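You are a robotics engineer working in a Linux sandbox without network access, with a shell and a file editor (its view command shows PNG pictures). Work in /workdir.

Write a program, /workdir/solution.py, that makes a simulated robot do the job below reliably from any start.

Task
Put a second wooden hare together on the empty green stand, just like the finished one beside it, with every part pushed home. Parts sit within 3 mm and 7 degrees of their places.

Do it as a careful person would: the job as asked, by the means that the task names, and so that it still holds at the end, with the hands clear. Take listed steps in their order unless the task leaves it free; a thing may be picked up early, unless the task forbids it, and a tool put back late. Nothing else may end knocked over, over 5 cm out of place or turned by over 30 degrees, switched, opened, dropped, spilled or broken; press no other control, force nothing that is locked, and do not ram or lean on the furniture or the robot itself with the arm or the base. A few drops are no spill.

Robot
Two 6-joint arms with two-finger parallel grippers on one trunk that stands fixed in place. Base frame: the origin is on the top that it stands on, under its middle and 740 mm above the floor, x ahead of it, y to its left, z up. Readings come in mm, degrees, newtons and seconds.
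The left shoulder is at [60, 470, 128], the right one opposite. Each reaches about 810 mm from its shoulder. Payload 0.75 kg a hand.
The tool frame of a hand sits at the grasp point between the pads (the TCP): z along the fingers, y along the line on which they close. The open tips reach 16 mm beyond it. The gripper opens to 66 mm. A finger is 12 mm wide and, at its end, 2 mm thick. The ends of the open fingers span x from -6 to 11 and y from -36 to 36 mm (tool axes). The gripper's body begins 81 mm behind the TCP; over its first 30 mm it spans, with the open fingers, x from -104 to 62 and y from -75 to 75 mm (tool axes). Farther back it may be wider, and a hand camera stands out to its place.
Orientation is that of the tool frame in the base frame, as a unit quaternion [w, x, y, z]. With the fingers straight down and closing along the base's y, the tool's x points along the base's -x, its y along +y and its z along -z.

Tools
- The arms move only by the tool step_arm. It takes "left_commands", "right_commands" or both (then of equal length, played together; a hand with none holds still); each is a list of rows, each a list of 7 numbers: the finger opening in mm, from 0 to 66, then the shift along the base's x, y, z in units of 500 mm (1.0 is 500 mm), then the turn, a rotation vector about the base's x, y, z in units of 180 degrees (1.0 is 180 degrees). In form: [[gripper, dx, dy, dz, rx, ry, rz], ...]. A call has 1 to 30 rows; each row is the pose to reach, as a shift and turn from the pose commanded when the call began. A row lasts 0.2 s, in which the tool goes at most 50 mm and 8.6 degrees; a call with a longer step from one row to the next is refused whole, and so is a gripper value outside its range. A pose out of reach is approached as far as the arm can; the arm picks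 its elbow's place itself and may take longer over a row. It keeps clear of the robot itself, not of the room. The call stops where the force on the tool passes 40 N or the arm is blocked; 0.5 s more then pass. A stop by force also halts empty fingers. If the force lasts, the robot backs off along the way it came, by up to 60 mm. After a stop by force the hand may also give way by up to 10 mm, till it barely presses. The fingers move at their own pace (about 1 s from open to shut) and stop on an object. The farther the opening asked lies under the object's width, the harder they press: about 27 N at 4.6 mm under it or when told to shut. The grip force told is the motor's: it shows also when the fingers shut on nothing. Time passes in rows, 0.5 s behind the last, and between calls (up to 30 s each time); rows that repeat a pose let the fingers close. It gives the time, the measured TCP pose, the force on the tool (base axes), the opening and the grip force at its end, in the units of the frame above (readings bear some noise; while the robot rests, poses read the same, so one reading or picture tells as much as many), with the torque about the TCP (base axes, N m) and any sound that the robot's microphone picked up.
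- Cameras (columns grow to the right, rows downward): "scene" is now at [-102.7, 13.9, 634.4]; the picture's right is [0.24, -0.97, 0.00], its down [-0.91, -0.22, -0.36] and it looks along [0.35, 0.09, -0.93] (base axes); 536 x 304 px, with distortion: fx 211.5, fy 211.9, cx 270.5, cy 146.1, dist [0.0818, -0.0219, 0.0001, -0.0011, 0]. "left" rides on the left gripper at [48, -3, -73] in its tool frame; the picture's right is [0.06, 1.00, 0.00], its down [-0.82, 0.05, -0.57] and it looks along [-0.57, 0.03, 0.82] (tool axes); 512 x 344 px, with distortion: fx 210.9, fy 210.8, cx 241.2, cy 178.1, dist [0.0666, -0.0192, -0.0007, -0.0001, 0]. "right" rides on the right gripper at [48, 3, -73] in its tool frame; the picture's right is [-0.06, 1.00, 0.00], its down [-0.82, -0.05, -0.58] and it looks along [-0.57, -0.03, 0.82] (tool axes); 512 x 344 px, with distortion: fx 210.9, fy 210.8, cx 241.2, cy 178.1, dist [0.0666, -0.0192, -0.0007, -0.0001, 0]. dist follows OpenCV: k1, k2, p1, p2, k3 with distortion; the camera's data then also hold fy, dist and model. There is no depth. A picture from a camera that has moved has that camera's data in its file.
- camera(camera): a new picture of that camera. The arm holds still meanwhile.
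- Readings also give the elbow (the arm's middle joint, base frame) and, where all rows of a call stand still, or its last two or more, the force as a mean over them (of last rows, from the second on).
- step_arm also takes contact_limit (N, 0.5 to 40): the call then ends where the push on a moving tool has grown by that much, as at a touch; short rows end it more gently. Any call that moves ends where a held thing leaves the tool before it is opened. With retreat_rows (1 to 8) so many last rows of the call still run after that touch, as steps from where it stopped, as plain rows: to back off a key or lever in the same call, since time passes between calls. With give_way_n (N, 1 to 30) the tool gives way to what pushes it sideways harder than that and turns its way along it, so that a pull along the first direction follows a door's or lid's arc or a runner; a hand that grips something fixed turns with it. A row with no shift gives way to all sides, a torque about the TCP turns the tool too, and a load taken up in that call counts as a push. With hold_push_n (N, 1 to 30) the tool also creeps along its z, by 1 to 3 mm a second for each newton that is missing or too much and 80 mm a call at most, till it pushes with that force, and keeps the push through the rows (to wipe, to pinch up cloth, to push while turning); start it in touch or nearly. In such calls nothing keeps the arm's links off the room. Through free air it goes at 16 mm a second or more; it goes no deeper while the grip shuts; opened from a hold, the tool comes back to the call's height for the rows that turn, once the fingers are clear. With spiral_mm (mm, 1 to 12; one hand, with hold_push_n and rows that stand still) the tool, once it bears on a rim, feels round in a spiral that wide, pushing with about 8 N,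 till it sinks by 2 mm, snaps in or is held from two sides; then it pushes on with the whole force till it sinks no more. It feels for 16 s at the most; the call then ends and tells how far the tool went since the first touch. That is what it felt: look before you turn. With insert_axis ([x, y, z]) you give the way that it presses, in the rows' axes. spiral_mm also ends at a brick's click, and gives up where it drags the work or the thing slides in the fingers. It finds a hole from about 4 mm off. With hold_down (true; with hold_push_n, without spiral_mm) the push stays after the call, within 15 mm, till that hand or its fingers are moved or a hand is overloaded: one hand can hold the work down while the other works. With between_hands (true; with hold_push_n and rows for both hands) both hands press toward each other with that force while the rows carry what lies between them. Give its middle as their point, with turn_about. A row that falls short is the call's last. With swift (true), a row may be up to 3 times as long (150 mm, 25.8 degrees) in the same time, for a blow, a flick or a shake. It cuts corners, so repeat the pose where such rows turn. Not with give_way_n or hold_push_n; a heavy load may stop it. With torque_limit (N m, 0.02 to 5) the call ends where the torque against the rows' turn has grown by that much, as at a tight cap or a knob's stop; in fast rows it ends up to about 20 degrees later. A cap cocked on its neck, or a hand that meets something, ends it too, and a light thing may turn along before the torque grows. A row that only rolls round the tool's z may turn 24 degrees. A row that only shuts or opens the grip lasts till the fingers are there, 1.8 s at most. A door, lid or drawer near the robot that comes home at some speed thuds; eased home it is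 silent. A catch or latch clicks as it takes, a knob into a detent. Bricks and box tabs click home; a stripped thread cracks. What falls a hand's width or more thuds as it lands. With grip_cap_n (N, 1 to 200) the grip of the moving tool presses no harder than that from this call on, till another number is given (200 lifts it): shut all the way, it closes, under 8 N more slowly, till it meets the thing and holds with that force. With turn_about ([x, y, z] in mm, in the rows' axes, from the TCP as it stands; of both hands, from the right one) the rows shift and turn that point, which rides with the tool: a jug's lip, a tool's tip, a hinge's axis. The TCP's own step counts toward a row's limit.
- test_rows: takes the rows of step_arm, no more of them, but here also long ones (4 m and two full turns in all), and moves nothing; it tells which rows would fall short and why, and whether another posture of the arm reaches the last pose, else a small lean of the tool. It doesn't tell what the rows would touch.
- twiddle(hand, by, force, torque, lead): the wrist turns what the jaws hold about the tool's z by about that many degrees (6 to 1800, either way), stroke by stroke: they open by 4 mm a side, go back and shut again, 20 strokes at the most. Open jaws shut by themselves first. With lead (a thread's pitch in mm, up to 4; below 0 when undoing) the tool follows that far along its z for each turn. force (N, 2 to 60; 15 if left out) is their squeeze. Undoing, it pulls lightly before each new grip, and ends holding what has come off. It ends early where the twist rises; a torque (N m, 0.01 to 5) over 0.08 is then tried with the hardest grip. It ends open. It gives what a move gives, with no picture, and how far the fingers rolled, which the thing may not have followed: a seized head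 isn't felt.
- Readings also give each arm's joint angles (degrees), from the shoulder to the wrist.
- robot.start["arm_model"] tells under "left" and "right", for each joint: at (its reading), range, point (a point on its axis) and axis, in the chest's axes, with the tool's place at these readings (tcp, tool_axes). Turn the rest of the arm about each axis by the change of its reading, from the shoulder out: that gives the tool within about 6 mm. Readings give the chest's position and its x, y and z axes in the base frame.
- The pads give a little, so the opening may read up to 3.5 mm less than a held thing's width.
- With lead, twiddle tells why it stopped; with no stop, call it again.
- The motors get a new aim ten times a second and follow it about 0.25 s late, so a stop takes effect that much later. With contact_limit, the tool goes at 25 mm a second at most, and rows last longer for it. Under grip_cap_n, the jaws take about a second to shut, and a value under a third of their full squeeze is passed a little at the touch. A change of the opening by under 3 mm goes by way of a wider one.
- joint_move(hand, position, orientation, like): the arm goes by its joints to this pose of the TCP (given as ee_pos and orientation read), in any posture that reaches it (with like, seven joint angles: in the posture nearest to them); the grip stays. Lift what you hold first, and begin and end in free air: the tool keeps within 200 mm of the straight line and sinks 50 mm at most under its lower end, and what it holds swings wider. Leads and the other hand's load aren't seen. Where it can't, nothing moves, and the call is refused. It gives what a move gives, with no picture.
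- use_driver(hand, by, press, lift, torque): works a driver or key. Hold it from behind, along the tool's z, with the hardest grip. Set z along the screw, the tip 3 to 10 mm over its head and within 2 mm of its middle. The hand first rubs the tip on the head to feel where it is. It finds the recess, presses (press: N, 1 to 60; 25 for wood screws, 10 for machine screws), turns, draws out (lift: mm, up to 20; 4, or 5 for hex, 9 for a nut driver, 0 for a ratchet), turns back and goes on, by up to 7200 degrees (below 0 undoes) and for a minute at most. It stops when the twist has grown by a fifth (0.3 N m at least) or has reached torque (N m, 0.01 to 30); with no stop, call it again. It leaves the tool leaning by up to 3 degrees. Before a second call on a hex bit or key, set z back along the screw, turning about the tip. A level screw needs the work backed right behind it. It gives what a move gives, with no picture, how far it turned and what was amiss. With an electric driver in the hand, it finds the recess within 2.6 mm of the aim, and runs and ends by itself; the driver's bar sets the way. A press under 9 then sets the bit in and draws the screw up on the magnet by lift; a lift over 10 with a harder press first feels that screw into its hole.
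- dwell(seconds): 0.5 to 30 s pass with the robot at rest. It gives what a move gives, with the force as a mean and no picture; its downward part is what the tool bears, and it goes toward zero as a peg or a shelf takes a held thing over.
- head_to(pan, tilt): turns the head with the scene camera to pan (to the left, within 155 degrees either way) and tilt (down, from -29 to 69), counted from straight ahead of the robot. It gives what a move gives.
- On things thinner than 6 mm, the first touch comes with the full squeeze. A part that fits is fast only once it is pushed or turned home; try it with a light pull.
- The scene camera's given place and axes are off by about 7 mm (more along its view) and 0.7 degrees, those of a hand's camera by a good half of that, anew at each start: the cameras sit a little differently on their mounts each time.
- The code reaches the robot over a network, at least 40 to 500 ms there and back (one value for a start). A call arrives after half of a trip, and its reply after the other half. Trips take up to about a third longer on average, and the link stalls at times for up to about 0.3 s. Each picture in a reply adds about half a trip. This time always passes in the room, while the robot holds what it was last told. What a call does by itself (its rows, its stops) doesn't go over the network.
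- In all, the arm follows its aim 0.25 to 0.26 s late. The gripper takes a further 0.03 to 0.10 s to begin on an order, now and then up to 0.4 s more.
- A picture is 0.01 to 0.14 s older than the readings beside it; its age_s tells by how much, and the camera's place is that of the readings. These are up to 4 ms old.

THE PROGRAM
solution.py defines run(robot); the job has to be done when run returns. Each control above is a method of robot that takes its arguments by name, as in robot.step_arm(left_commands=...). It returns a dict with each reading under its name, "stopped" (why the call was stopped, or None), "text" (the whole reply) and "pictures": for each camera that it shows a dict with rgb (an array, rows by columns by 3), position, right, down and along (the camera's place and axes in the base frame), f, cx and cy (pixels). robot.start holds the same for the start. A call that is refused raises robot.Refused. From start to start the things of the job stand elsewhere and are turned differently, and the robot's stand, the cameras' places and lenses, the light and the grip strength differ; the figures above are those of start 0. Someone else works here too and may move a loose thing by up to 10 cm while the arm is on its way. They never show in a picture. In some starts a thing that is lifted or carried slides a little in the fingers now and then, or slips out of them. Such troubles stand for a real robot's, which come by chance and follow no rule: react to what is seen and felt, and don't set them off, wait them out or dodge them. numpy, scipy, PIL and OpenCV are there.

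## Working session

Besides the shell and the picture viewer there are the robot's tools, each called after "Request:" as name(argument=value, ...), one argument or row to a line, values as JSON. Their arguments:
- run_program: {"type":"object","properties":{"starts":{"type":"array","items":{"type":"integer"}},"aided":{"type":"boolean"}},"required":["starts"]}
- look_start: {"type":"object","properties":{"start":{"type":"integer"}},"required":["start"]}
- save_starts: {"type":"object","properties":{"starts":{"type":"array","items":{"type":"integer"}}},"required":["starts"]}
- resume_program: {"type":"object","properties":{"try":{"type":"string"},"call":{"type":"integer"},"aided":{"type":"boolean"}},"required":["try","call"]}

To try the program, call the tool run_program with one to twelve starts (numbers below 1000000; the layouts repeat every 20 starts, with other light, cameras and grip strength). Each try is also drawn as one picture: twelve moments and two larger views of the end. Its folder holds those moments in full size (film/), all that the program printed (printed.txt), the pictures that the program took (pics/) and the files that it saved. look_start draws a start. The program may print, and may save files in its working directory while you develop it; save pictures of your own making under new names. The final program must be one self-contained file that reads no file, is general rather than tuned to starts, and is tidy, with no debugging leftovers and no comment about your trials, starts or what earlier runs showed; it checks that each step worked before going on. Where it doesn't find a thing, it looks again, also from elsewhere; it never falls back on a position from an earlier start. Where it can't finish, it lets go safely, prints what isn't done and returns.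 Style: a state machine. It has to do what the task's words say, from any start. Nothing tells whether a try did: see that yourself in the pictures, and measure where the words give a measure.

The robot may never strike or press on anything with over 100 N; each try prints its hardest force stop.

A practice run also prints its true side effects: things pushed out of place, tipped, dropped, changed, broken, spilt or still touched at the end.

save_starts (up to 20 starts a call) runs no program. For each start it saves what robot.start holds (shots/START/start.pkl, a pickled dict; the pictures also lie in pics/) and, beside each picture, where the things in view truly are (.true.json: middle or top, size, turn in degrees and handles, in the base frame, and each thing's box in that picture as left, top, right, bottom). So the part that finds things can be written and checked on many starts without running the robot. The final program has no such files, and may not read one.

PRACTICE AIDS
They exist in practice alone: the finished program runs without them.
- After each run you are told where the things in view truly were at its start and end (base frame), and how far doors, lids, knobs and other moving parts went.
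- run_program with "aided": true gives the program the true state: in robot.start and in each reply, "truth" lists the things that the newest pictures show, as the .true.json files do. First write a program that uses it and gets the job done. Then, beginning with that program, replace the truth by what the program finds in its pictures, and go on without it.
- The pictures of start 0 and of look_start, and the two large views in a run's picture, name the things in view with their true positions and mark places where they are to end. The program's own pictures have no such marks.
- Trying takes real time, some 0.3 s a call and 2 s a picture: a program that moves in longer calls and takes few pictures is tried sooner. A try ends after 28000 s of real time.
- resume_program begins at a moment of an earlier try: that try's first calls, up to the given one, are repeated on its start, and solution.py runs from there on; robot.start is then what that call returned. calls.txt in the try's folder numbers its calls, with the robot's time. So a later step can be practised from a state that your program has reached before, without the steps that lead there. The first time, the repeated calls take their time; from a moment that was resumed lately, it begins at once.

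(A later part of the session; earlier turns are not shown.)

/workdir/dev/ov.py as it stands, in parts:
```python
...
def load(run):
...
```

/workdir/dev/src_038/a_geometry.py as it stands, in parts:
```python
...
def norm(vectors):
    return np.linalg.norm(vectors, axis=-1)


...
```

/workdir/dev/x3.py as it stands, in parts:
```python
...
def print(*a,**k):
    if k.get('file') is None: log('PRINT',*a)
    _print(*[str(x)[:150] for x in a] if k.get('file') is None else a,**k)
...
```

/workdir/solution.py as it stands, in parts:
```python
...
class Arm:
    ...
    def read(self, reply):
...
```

Request:
run_program(
  starts=[142,144,146,149,151,153,154,155,157,159],
  aided=false,
)

```text
start 142: the program ran to its end; ended at 1191 s after 689 calls; force stops 0; side effects: none; picture: runs/039_start142/film.png
truly, at the start (base frame, mm): hare feet middle [305.0, -138.0, 11.0], turned -40.0 degrees; hare body middle [330.0, -293.0, 48.0], turned -154.0 degrees; hare arm middle [397.0, -69.0, 20.0], turned -87.0 degrees; hare arm middle [168.0, 138.0, 26.0], turned -34.0 degrees; bow collar middle [402.0, -116.0, 4.0], turned -178.0 degrees; hare head middle [208.0, -265.0, 23.0], turned -45.0 degrees; hare ear middle [200.0, 128.0, 39.0], turned 90.0 degrees; hare ear middle [200.0, 180.0, 39.0], turned 90.0 degrees; peg egg middle [104.0, 173.0, 22.0], turned 16.0 degrees; finished wooden hare middle [240.0, 282.0, 98.0], turned 90.0 degrees; hare stand middle [240.0, 20.0, 27.0], turned 90.0 degrees; project board middle [245.0, 20.0, 10.0], turned 90.0 degrees
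truly, at the end (base frame, mm): hare feet middle [246.0, 19.0, 27.0], turned 93.0 degrees; hare body middle [226.0, 18.0, 73.0], turned 93.0 degrees; hare arm middle [231.0, -2.0, 62.0], turned -87.0 degrees; hare arm middle [229.0, 39.0, 62.0], turned 93.0 degrees; bow collar middle [233.0, 18.0, 99.0], turned 93.0 degrees; hare head middle [230.0, 18.0, 120.0], turned 93.0 degrees; hare ear middle [231.0, 9.0, 157.0], turned 93.0 degrees; hare ear middle [230.0, 28.0, 157.0], turned 93.0 degrees; peg egg middle [258.0, 59.0, 33.0], turned -87.0 degrees; finished wooden hare middle [240.0, 282.0, 98.0], turned 90.0 degrees; egg-shaped soap middle [130.0, -640.0, 9.0], turned 10.0 degrees
The hare is complete.

start 144: the program ran to its end; ended at 1295 s after 704 calls; force stops 0; side effects: none; picture: runs/039_start144/film.png
truly, at the start (base frame, mm): hare feet middle [149.0, -312.0, 10.0], turned 109.0 degrees; hare body middle [52.0, -120.0, 42.0], turned -100.0 degrees; hare arm middle [369.0, -125.0, 20.0], turned 48.0 degrees; hare arm middle [329.0, 39.0, 20.0], turned 103.0 degrees; bow collar middle [241.0, -125.0, 10.0], turned -110.0 degrees; hare head middle [298.0, -26.0, 21.0], turned -54.0 degrees; hare ear middle [150.0, 128.0, 39.0], turned 90.0 degrees; hare ear middle [150.0, 180.0, 39.0], turned 90.0 degrees; peg egg middle [326.0, 254.0, 22.0], turned 170.0 degrees; hare stand middle [190.0, 20.0, 27.0], turned 90.0 degrees; project board middle [195.0, 20.0, 10.0], turned 90.0 degrees; finished wooden hare middle [190.0, 282.0, 98.0], turned 90.0 degrees
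truly, at the end (base frame, mm): hare feet middle [199.0, 16.0, 27.0], turned 89.0 degrees; hare body middle [180.0, 16.0, 73.0], turned 88.0 degrees; hare arm middle [183.0, -4.0, 62.0], turned -92.0 degrees; hare arm middle [184.0, 37.0, 62.0], turned 88.0 degrees; bow collar middle [187.0, 16.0, 99.0], turned 88.0 degrees; hare head middle [184.0, 16.0, 120.0], turned 88.0 degrees; hare ear middle [183.0, 6.0, 157.0], turned 88.0 degrees; hare ear middle [184.0, 25.0, 157.0], turned 88.0 degrees; peg egg middle [214.0, 55.0, 33.0], turned 1.0 degrees; finished wooden hare middle [190.0, 283.0, 98.0], turned 90.0 degrees; egg-shaped soap middle [80.0, -640.0, 9.0], turned 10.0 degrees
The hare is complete.

start 146: the program ran to its end; ended at 1297 s after 756 calls; force stops 0; side effects: none; picture: runs/039_start146/film.png
truly, at the start (base frame, mm): hare feet middle [358.0, 30.0, 8.0], turned 139.0 degrees; hare body middle [97.0, 145.0, 42.0], turned -50.0 degrees; hare arm middle [339.0, -236.0, 26.0], turned -125.0 degrees; hare arm middle [104.0, 52.0, 9.0], turned -92.0 degrees; bow collar middle [201.0, -117.0, 10.0], turned 158.0 degrees; hare head middle [282.0, -104.0, 23.0], turned -96.0 degrees; hare ear middle [200.0, 128.0, 39.0], turned 90.0 degrees; hare ear middle [200.0, 180.0, 39.0], turned 90.0 degrees; peg egg middle [115.0, 263.0, 22.0], turned 107.0 degrees; finished wooden hare middle [240.0, 282.0, 98.0], turned 90.0 degrees; hare stand middle [240.0, 20.0, 27.0], turned 90.0 degrees; project board middle [245.0, 20.0, 10.0], turned 90.0 degrees
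truly, at the end (base frame, mm): hare feet middle [247.0, 20.0, 27.0], turned 88.0 degrees; hare body middle [228.0, 21.0, 73.0], turned 90.0 degrees; hare arm middle [232.0, 41.0, 62.0], turned 90.0 degrees; hare arm middle [232.0, 0.0, 62.0], turned -90.0 degrees; bow collar middle [235.0, 21.0, 99.0], turned 90.0 degrees; hare head middle [232.0, 21.0, 120.0], turned 90.0 degrees; hare ear middle [232.0, 11.0, 157.0], turned 90.0 degrees; hare ear middle [232.0, 30.0, 157.0], turned 90.0 degrees; peg egg middle [262.0, 60.0, 33.0], turned -90.0 degrees; finished wooden hare middle [240.0, 283.0, 98.0], turned 90.0 degrees; egg-shaped soap middle [130.0, -640.0, 9.0], turned 10.0 degrees
The hare is complete.

start 149: the program ran to its end; ended at 1215 s after 711 calls; force stops 0; side effects: none; picture: runs/039_start149/film.png
truly, at the start (base frame, mm): hare feet middle [212.0, -126.0, 11.0], turned 99.0 degrees; hare body middle [390.0, -5.0, 42.0], turned -81.0 degrees; hare arm middle [313.0, -267.0, 26.0], turned 131.0 degrees; hare arm middle [260.0, 114.0, 26.0], turned 49.0 degrees; bow collar middle [331.0, 58.0, 10.0], turned 167.0 degrees; hare head middle [139.0, -205.0, 20.0], turned 48.0 degrees; hare ear middle [200.0, 128.0, 39.0], turned 90.0 degrees; hare ear middle [200.0, 180.0, 39.0], turned 90.0 degrees; peg egg middle [100.0, 116.0, 22.0], turned -105.0 degrees; finished wooden hare middle [240.0, 282.0, 98.0], turned 90.0 degrees; hare stand middle [240.0, 20.0, 27.0], turned 90.0 degrees; project board middle [245.0, 20.0, 10.0], turned 90.0 degrees
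truly, at the end (base frame, mm): hare feet middle [247.0, 26.0, 27.0], turned 91.0 degrees; hare body middle [227.0, 26.0, 73.0], turned 90.0 degrees; hare arm middle [231.0, 6.0, 62.0], turned -90.0 degrees; hare arm middle [231.0, 48.0, 62.0], turned 90.0 degrees; bow collar middle [234.0, 26.0, 99.0], turned 90.0 degrees; hare head middle [231.0, 26.0, 120.0], turned 90.0 degrees; hare ear middle [231.0, 17.0, 157.0], turned 90.0 degrees; hare ear middle [231.0, 36.0, 157.0], turned 90.0 degrees; peg egg middle [261.0, 66.0, 33.0], turned -180.0 degrees; finished wooden hare middle [240.0, 282.0, 98.0], turned 90.0 degrees; egg-shaped soap middle [130.0, -640.0, 9.0], turned 10.0 degrees
The hare is complete.

start 151: the program ran to its end; ended at 1218 s after 723 calls; force stops 0; side effects: none; picture: runs/039_start151/film.png
truly, at the start (base frame, mm): hare feet middle [165.0, -331.0, 8.0], turned -145.0 degrees; hare body middle [351.0, 175.0, 42.0], turned 171.0 degrees; hare arm middle [260.0, -284.0, 26.0], turned -141.0 degrees; hare arm middle [51.0, 76.0, 20.0], turned 172.0 degrees; bow collar middle [285.0, -179.0, 10.0], turned 114.0 degrees; hare head middle [341.0, 70.0, 17.0], turned -73.0 degrees; hare ear middle [150.0, 128.0, 39.0], turned 90.0 degrees; hare ear middle [150.0, 180.0, 39.0], turned 90.0 degrees; peg egg middle [254.0, 108.0, 28.0], turned -10.0 degrees; finished wooden hare middle [190.0, 282.0, 98.0], turned 90.0 degrees; egg-shaped soap middle [80.0, -640.0, 9.0], turned 10.0 degrees
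truly, at the end (base frame, mm): hare body middle [176.0, 19.0, 73.0], turned 88.0 degrees; hare arm middle [179.0, -2.0, 62.0], turned -92.0 degrees; hare arm middle [180.0, 39.0, 62.0], turned 88.0 degrees; bow collar middle [182.0, 19.0, 99.0], turned 88.0 degrees; hare head middle [180.0, 18.0, 120.0], turned 88.0 degrees; hare ear middle [179.0, 9.0, 157.0], turned 86.0 degrees; hare ear middle [180.0, 28.0, 157.0], turned 88.0 degrees; peg egg middle [211.0, 57.0, 33.0], turned -1.0 degrees; finished wooden hare middle [190.0, 282.0, 98.0], turned 90.0 degrees; egg-shaped soap middle [80.0, -640.0, 9.0], turned 10.0 degrees
The hare is complete.

start 153: the program ran to its end; ended at 1270 s after 694 calls; force stops 0; side effects: none; picture: runs/039_start153/film.png
truly, at the start (base frame, mm): hare feet middle [356.0, 1.0, 8.0], turned -157.0 degrees; hare body middle [322.0, -271.0, 48.0], turned 161.0 degrees; hare arm middle [210.0, -254.0, 26.0], turned -77.0 degrees; hare arm middle [390.0, -110.0, 20.0], turned 119.0 degrees; bow collar middle [348.0, 109.0, 8.0], turned 99.0 degrees; hare head middle [167.0, -115.0, 23.0], turned -85.0 degrees; hare ear middle [200.0, 128.0, 39.0], turned 90.0 degrees; hare ear middle [200.0, 180.0, 39.0], turned 90.0 degrees; peg egg middle [339.0, 199.0, 28.0], turned 163.0 degrees; finished wooden hare middle [240.0, 282.0, 98.0], turned 90.0 degrees; hare stand middle [240.0, 20.0, 27.0], turned 90.0 degrees; project board middle [245.0, 20.0, 10.0], turned 90.0 degrees
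truly, at the end (base frame, mm): hare feet middle [246.0, 24.0, 27.0], turned 91.0 degrees; hare body middle [226.0, 24.0, 73.0], turned 91.0 degrees; hare arm middle [231.0, 3.0, 62.0], turned -89.0 degrees; hare arm middle [230.0, 44.0, 62.0], turned 91.0 degrees; bow collar middle [234.0, 24.0, 99.0], turned 91.0 degrees; hare head middle [230.0, 24.0, 120.0], turned 91.0 degrees; hare ear middle [231.0, 14.0, 157.0], turned 92.0 degrees; hare ear middle [230.0, 33.0, 157.0], turned 91.0 degrees; peg egg middle [260.0, 63.0, 33.0], turned 91.0 degrees; finished wooden hare middle [240.0, 282.0, 98.0], turned 90.0 degrees; egg-shaped soap middle [130.0, -640.0, 9.0], turned 10.0 degrees
The hare is complete.

start 154: the program ran to its end; ended at 1225 s after 695 calls; force stops 0; side effects: none; picture: runs/039_start154/film.png
truly, at the start (base frame, mm): hare feet middle [228.0, -166.0, 11.0], turned -109.0 degrees; hare body middle [154.0, -331.0, 48.0], turned -26.0 degrees; hare arm middle [61.0, -157.0, 20.0], turned -143.0 degrees; hare arm middle [333.0, -137.0, 20.0], turned -96.0 degrees; bow collar middle [245.0, -265.0, 10.0], turned 177.0 degrees; hare head middle [175.0, -240.0, 23.0], turned -77.0 degrees; hare ear middle [150.0, 78.0, 39.0], turned 90.0 degrees; hare ear middle [150.0, 130.0, 39.0], turned 90.0 degrees; peg egg middle [211.0, 92.0, 28.0], turned -6.0 degrees; hare stand middle [190.0, -30.0, 27.0], turned 90.0 degrees; project board middle [195.0, -30.0, 10.0], turned 90.0 degrees; finished wooden hare middle [190.0, 232.0, 98.0], turned 90.0 degrees
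truly, at the end (base frame, mm): hare feet middle [194.0, -31.0, 27.0], turned 91.0 degrees; hare body middle [175.0, -31.0, 73.0], turned 91.0 degrees; hare arm middle [179.0, -52.0, 62.0], turned -89.0 degrees; hare arm middle [179.0, -11.0, 62.0], turned 91.0 degrees; bow collar middle [182.0, -31.0, 99.0], turned 90.0 degrees; hare head middle [179.0, -31.0, 120.0], turned 90.0 degrees; hare ear middle [179.0, -41.0, 157.0], turned 90.0 degrees; hare ear middle [179.0, -22.0, 157.0], turned 90.0 degrees; peg egg middle [208.0, 9.0, 33.0], turned 91.0 degrees; finished wooden hare middle [190.0, 232.0, 98.0], turned 90.0 degrees
The hare is complete.

start 155: the program ran to its end; ended at 1617 s after 771 calls; force stops 0; side effects: none; picture: runs/039_start155/film.png
truly, at the start (base frame, mm): hare feet middle [382.0, 285.0, 5.0], turned 122.0 degrees; hare body middle [301.0, -221.0, 48.0], turned -151.0 degrees; hare arm middle [329.0, -155.0, 26.0], turned -39.0 degrees; hare arm middle [164.0, 312.0, 26.0], turned 114.0 degrees; bow collar middle [191.0, -253.0, 10.0], turned 1.0 degrees; hare head middle [268.0, -62.0, 23.0], turned -168.0 degrees; hare ear middle [200.0, 178.0, 39.0], turned 90.0 degrees; hare ear middle [200.0, 230.0, 39.0], turned 90.0 degrees; peg egg middle [83.0, 128.0, 22.0], turned 95.0 degrees; finished wooden hare middle [240.0, 332.0, 98.0], turned 90.0 degrees; hare stand middle [240.0, 70.0, 27.0], turned 90.0 degrees; project board middle [245.0, 70.0, 10.0], turned 90.0 degrees
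truly, at the end (base frame, mm): hare feet middle [245.0, 72.0, 27.0], turned 92.0 degrees; hare body middle [226.0, 72.0, 73.0], turned 92.0 degrees; hare arm middle [229.0, 92.0, 62.0], turned 92.0 degrees; hare arm middle [230.0, 51.0, 62.0], turned -88.0 degrees; bow collar middle [233.0, 72.0, 99.0], turned 92.0 degrees; hare head middle [230.0, 72.0, 120.0], turned 92.0 degrees; hare ear middle [230.0, 62.0, 157.0], turned 92.0 degrees; hare ear middle [230.0, 81.0, 157.0], turned 93.0 degrees; peg egg middle [258.0, 112.0, 33.0], turned -177.0 degrees; finished wooden hare middle [240.0, 332.0, 98.0], turned 90.0 degrees; egg-shaped soap middle [130.0, -590.0, 9.0], turned 10.0 degrees
The hare is complete.

start 157: the program ran to its end; ended at 1062 s after 644 calls; force stops 0; side effects: none; picture: runs/039_start157/film.png
truly, at the start (base frame, mm): hare feet middle [255.0, -271.0, 9.0], turned 162.0 degrees; hare body middle [257.0, -155.0, 48.0], turned -104.0 degrees; hare arm middle [329.0, -11.0, 20.0], turned -108.0 degrees; hare arm middle [341.0, 248.0, 20.0], turned 88.0 degrees; bow collar middle [286.0, 140.0, 10.0], turned 71.0 degrees; hare head middle [121.0, -233.0, 23.0], turned 40.0 degrees; hare ear middle [150.0, 178.0, 39.0], turned 90.0 degrees; hare ear middle [150.0, 230.0, 39.0], turned 90.0 degrees; peg egg middle [366.0, 38.0, 22.0], turned -44.0 degrees; finished wooden hare middle [190.0, 332.0, 98.0], turned 90.0 degrees; hare stand middle [190.0, 70.0, 27.0], turned 90.0 degrees; project board middle [195.0, 70.0, 10.0], turned 90.0 degrees
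truly, at the end (base frame, mm): hare feet middle [196.0, 75.0, 27.0], turned 89.0 degrees; hare body middle [177.0, 75.0, 73.0], turned 91.0 degrees; hare arm middle [182.0, 55.0, 62.0], turned -89.0 degrees; hare arm middle [180.0, 96.0, 62.0], turned 91.0 degrees; bow collar middle [184.0, 75.0, 99.0], turned 92.0 degrees; hare head middle [181.0, 75.0, 120.0], turned 92.0 degrees; hare ear middle [181.0, 84.0, 157.0], turned 92.0 degrees; hare ear middle [181.0, 65.0, 157.0], turned 92.0 degrees; peg egg middle [210.0, 115.0, 33.0], turned 1.0 degrees; finished wooden hare middle [190.0, 332.0, 98.0], turned 90.0 degrees; egg-shaped soap middle [80.0, -590.0, 9.0], turned 10.0 degrees
The hare is complete.

start 159: the program ran to its end; ended at 1269 s after 789 calls; force stops 0; side effects: none; picture: runs/039_start159/film.png
truly, at the start (base frame, mm): hare feet middle [313.0, -44.0, 8.0], turned 64.0 degrees; hare body middle [268.0, -280.0, 42.0], turned 1.0 degrees; hare arm middle [97.0, -214.0, 26.0], turned -11.0 degrees; hare arm middle [265.0, 279.0, 26.0], turned -39.0 degrees; bow collar middle [109.0, 157.0, 10.0], turned 164.0 degrees; hare head middle [241.0, -186.0, 23.0], turned 43.0 degrees; hare ear middle [150.0, 178.0, 39.0], turned 90.0 degrees; hare ear middle [150.0, 230.0, 39.0], turned 90.0 degrees; peg egg middle [277.0, 222.0, 28.0], turned 90.0 degrees; hare stand middle [190.0, 70.0, 27.0], turned 90.0 degrees; project board middle [195.0, 70.0, 10.0], turned 90.0 degrees; finished wooden hare middle [190.0, 332.0, 98.0], turned 90.0 degrees
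truly, at the end (base frame, mm): hare feet middle [196.0, 66.0, 27.0], turned 87.0 degrees; hare body middle [177.0, 67.0, 73.0], turned 89.0 degrees; hare arm middle [181.0, 87.0, 62.0], turned 89.0 degrees; hare arm middle [180.0, 46.0, 62.0], turned -91.0 degrees; bow collar middle [184.0, 66.0, 99.0], turned 88.0 degrees; hare head middle [181.0, 67.0, 120.0], turned 89.0 degrees; hare ear middle [181.0, 76.0, 157.0], turned 90.0 degrees; hare ear middle [180.0, 57.0, 157.0], turned 89.0 degrees; peg egg middle [211.0, 105.0, 33.0], turned 90.0 degrees; finished wooden hare middle [190.0, 332.0, 98.0], turned 90.0 degrees; egg-shaped soap middle [80.0, -590.0, 9.0], turned 10.0 degrees
The hare is complete.
```

```bash
cd /workdir; for s in 142 144 146 149 151 153 154 155 157 159; do echo "== $s"; cat runs/039_start$s/printed.txt; done; cmp solution.py runs/038_start140/solution.py && echo same_as_038; ls runs/039_start151 runs/039_start151/film
```

```text
== 142
The hare is complete.
== 144
The hare is complete.
== 146
The hare is complete.
== 149
The hare is complete.
== 151
The hare is complete.
== 153
The hare is complete.
== 154
The hare is complete.
== 155
The hare is complete.
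== 157
The hare is complete.
== 159
The hare is complete.
same_as_038
runs/039_start151:
calls.txt
film
film.png
pics
printed.txt
solution.py

runs/039_start151/film:
00_0s.png
01_39s.png
02_88s.png
03_145s.png
04_242s.png
05_380s.png
06_505s.png
07_716s.png
08_813s.png
09_911s.png
10_1066s.png
11_1218s.png
```

```bash
cd /workdir; cat > dev/chk39.py <<'E'
import numpy as np
R={142:dict(feet=(246,19,27,93),body=(226,18,73,93),a1=(231,-2,62,-87),a2=(229,39,62,93),collar=(233,18,99,93),head=(230,18,120,93),e1=(231,9,157,93),e2=(230,28,157,93),egg=(258,59,33,-87),S=(240,20)),
144:dict(feet=(199,16,27,89),body=(180,16,73,88),a1=(183,-4,62,-92),a2=(184,37,62,88),collar=(187,16,99,88),head=(184,16,120,88),e1=(183,6,157,88),e2=(184,25,157,88),egg=(214,55,33,1),S=(190,20)),
146:dict(feet=(247,20,27,88),body=(228,21,73,90),a2=(232,41,62,90),a1=(232,0,62,-90),collar=(235,21,99,90),head=(232,21,120,90),e1=(232,11,157,90),e2=(232,30,157,90),egg=(262,60,33,-90),S=(240,20)),
149:dict(feet=(247,26,27,91),body=(227,26,73,90),a1=(231,6,62,-90),a2=(231,48,62,90),collar=(234,26,99,90),head=(231,26,120,90),e1=(231,17,157,90),e2=(231,36,157,90),egg=(261,66,33,-180),S=(240,20)),
151:dict(body=(176,19,73,88),a1=(179,-2,62,-92),a2=(180,39,62,88),collar=(182,19,99,88),head=(180,18,120,88),e1=(179,9,157,86),e2=(180,28,157,88),egg=(211,57,33,-1),S=(190,20)),
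153:dict(feet=(246,24,27,91),body=(226,24,73,91),a1=(231,3,62,-89),a2=(230,44,62,91),collar=(234,24,99,91),head=(230,24,120,91),e1=(231,14,157,92),e2=(230,33,157,91),egg=(260,63,33,91),S=(240,20)),
154:dict(feet=(194,-31,27,91),body=(175,-31,73,91),a1=(179,-52,62,-89),a2=(179,-11,62,91),collar=(182,-31,99,90),head=(179,-31,120,90),e1=(179,-41,157,90),e2=(179,-22,157,90),egg=(208,9,33,91),S=(190,-30)),
155:dict(feet=(245,72,27,92),body=(226,72,73,92),a2=(229,92,62,92),a1=(230,51,62,-88),collar=(233,72,99,92),head=(230,72,120,92),e1=(230,62,157,92),e2=(230,81,157,93),egg=(258,112,33,-177),S=(240,70)),
157:dict(feet=(196,75,27,89),body=(177,75,73,91),a1=(182,55,62,-89),a2=(180,96,62,91),collar=(184,75,99,92),head=(181,75,120,92),e2=(181,84,157,92),e1=(181,65,157,92),egg=(210,115,33,1),S=(190,70)),
159:dict(feet=(196,66,27,87),body=(177,67,73,89),a2=(181,87,62,89),a1=(180,46,62,-91),collar=(184,66,99,88),head=(181,67,120,89),e2=(181,76,157,90),e1=(180,57,157,89),egg=(211,105,33,90),S=(190,70))}
N=dict(feet=(5,0,27),body=(-14,0,73),a1=(-10,-20.5,62),a2=(-10,20.5,62),collar=(-7,0,99),head=(-10,0,120),e1=(-10,-9.5,157),e2=(-10,9.5,157),egg=(20,39,33))
for s,r in R.items():
    k=[n for n in N if n in r]
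    A=np.array([N[n] for n in k],float);B=np.array([r[n][:3] for n in k],float)
    a=A[:,:2]-A[:,:2].mean(0);b=B[:,:2]-B[:,:2].mean(0)
    t=np.arctan2((a[:,0]*b[:,1]-a[:,1]*b[:,0]).sum(),(a*b).sum())
    Q=np.array([[np.cos(t),-np.sin(t)],[np.sin(t),np.cos(t)]])
    c=B[:,:2].mean(0)-Q@A[:,:2].mean(0)
    res=np.linalg.norm(np.c_[A[:,:2]@Q.T+c,A[:,2]]-B,axis=1)
    ang=[abs((r[n][3]-np.degrees(t)+45)%90-45) for n in k]
    print(s,len(k),'max mm %.1f max deg %.1f stand shift %.1f turn %.1f'%(res.max(),max(ang),np.linalg.norm(c-r['S']),np.degrees(t)))
E
python dev/chk39.py
```

```text
142 9 max mm 0.8 max deg 0.1 stand shift 1.2 turn 3.1
144 9 max mm 0.8 max deg 1.7 stand shift 5.5 turn -0.7
146 9 max mm 0.7 max deg 2.0 stand shift 2.1 turn -0.0
149 9 max mm 1.1 max deg 0.7 stand shift 6.6 turn 0.3
151 8 max mm 0.8 max deg 2.3 stand shift 1.7 turn -1.7
153 9 max mm 0.6 max deg 1.0 stand shift 3.9 turn 1.0
154 9 max mm 0.6 max deg 1.2 stand shift 1.4 turn 1.2
155 9 max mm 0.6 max deg 0.9 stand shift 2.1 turn 2.1
157 9 max mm 0.7 max deg 2.7 stand shift 5.4 turn 1.7
159 9 max mm 0.6 max deg 1.9 stand shift 3.7 turn -1.1
```

View /workdir/runs/039_start151/film.png

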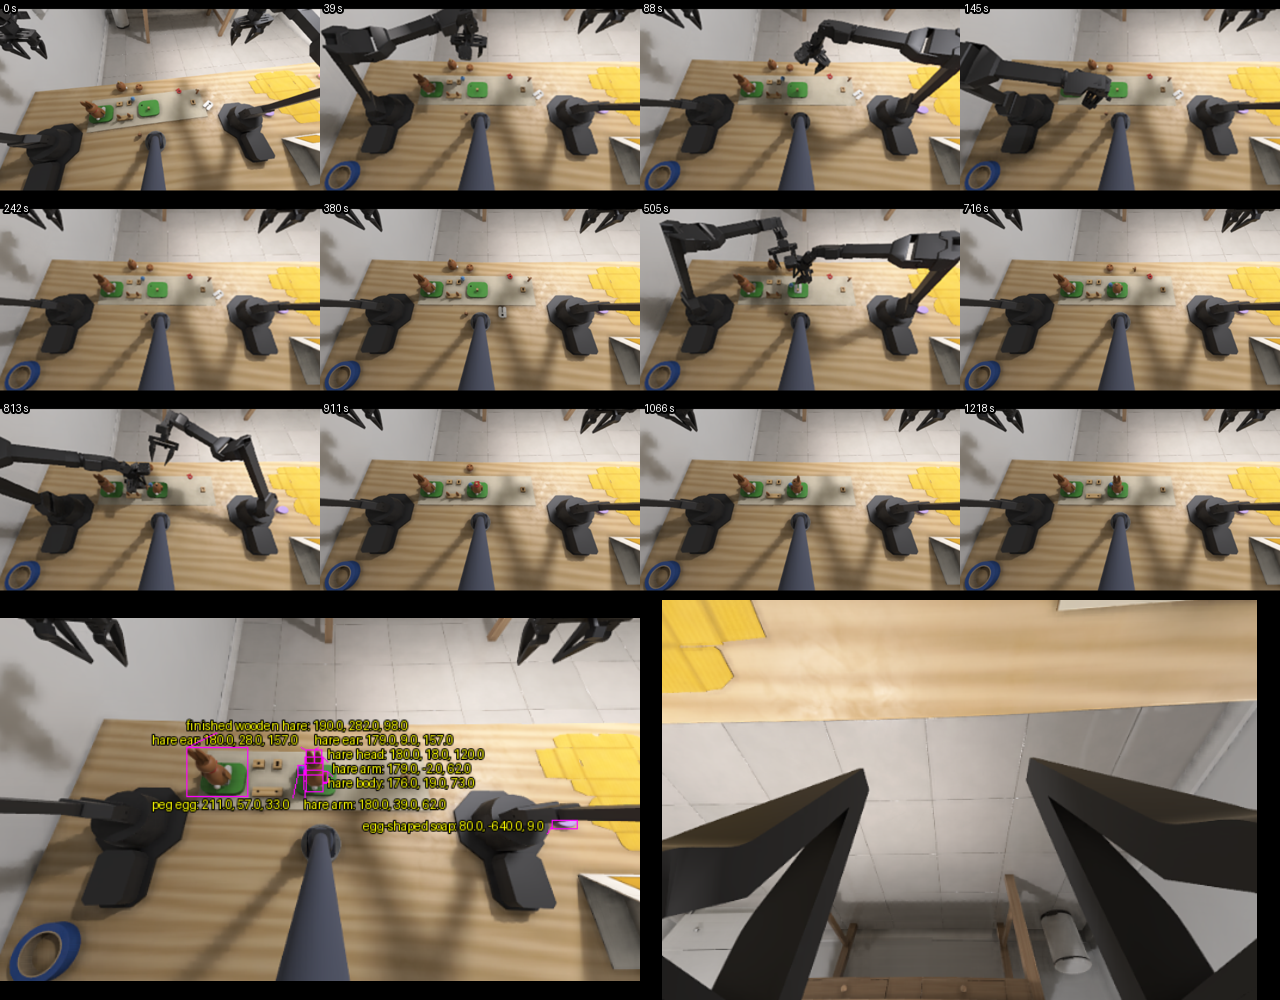

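```bash
cd /workdir; head -5 runs/039_start151/calls.txt; for s in 142 144 146 149 151 153 154 155 157 159; do echo "== $s"; cut -d' ' -f3- runs/039_start$s/calls.txt | grep -i -E "stop|slip|left the|thud|fell|slid|block|refus|crack" | sed -E 's/[0-9.]+/N/g' | sort | uniq -c | sort -rn | head -8; done; ls runs/039_start151/pics | tail -24
```

```text
1 1.7 s step_arm
2 3.1 s step_arm
3 4.3 s head_to
4 4.4 s camera
5 6.2 s camera
== 142
== 144
== 146
== 149
== 151
== 153
== 154
== 155
== 157
== 159
727_right.json
727_right.png
731_left.json
731_left.png
732_right.json
732_right.png
736_right.json
736_right.png
740_left.json
740_left.png
743_right.json
743_right.png
746_left.json
746_left.png
749_left.json
749_left.png
758_left.json
758_left.png
762_right.json
762_right.png
765_left.json
765_left.png
768_right.json
768_right.png
```

```bash
cd /workdir; python - <<'E'
import json,glob,cv2,numpy as np
fs=sorted(glob.glob('runs/039_start151/pics/*_left.json')+glob.glob('runs/039_start151/pics/*_right.json'))
print(open(fs[-1]).read()[:600])
P=np.array([196,19,30.])
out=[]
for f in fs[::-1]:
    n=int(f.split('/')[-1].split('_')[0])
    if n<600: break
    d=json.load(open(f))
    d=d.get('camera',d)
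    try:
        pos=np.array(d['position']);r=np.array(d['right']);dn=np.array(d['down']);al=np.array(d['along'])
    except Exception as e:
        print(e);break
    v=P-pos;z=v@al
    if z<=0: continue
    u=d['cx']+d['f']*(v@r)/z;w=d['cy']+d['f']*(v@dn)/z
    if 60<u<450 and 50<w<320 and pos[0]>240:
        out.append((f,np.linalg.norm(v),u,w))
print([(f.split('/')[-1],int(a)) for f,a,_,_ in out[:20]])
ims=[]
for f,a,u,w in out[:1]+out[3:4]+out[6:7]+out[9:10]:
    im=cv2.imread(f.replace('.json','.png'))
    im=cv2.resize(im,None,fx=1.3,fy=1.3,interpolation=cv2.INTER_CUBIC)
    cv2.putText(im,f.split('/')[-1],(5,20),0,.6,(0,255,255),2);ims.append(im)
while len(ims)<4: ims.append(np.zeros_like(ims[0]))
cv2.imwrite('v/chk151.png',np.vstack([np.hstack(ims[:2]),np.hstack(ims[2:])]))
E
for s in 142 144 146 149 151 153 154 155 157 159; do echo "== $s: $(awk '{print $4}' runs/039_start$s/calls.txt | sort | uniq -c | tr '\n' ' ')  nf>4: $(awk 'NF>4' runs/039_start$s/calls.txt | wc -l)"; done; awk 'NF>4' runs/038_start150/calls.txt | head; grep -n "print(" solution.py
```

```text
{"position": [214.9, -169.5, 195.6], "right": [-0.9903, -0.0983, 0.0978], "down": [0.0518, 0.3913, 0.9187], "along": [-0.1286, 0.9149, -0.3825], "f": 210.9, "cx": 241.2, "cy": 178.1, "fy": 210.8, "dist": [0.0666, -0.0192, -0.0007, -0.0001, 0], "model": "radial", "age_s": 0.102}
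[('762_right.json', 249), ('758_left.json', 255), ('736_right.json', 249)]
== 142:     200 camera      11 head_to     478 step_arm   nf>4: 0
== 144:     207 camera      11 head_to     486 step_arm   nf>4: 0
== 146:     210 camera      14 head_to     532 step_arm   nf>4: 0
== 149:     211 camera      12 head_to     488 step_arm   nf>4: 0
== 151:     212 camera      14 head_to     497 step_arm   nf>4: 0
== 153:     208 camera      11 head_to     475 step_arm   nf>4: 0
== 154:     205 camera      11 head_to     479 step_arm   nf>4: 0
== 155:     229 camera      14 head_to     528 step_arm   nf>4: 0
== 157:     196 camera      11 head_to     437 step_arm   nf>4: 0
== 159:     226 camera      12 head_to     551 step_arm   nf>4: 0
1950:                print("Setback:", trouble)
2317:                print(f"The {arm.side} arm could not park:", trouble)
2320:        print("Not done: " + ", ".join(undone) if undone else "The hare is complete.")
```

View /workdir/v/chk151.png

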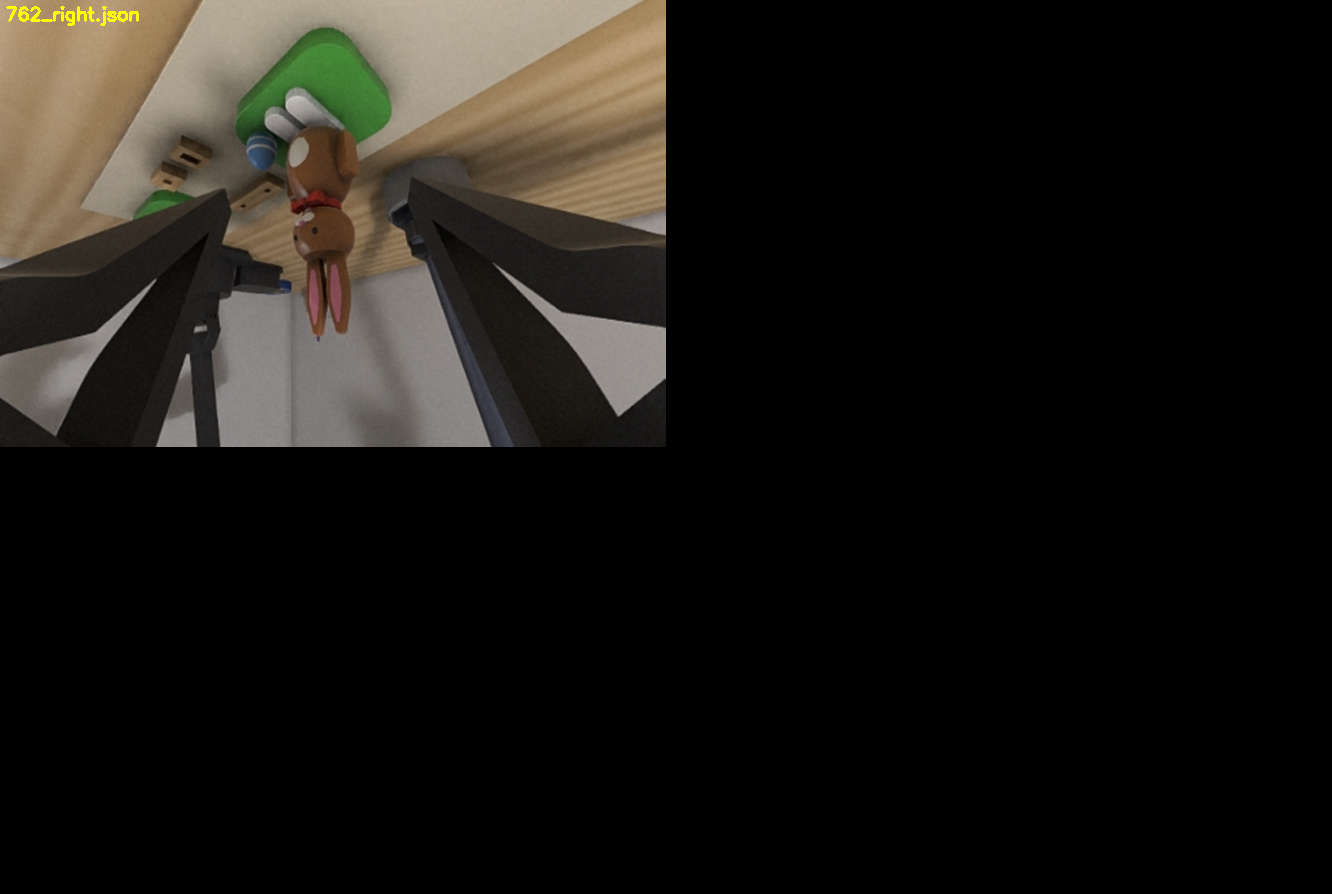

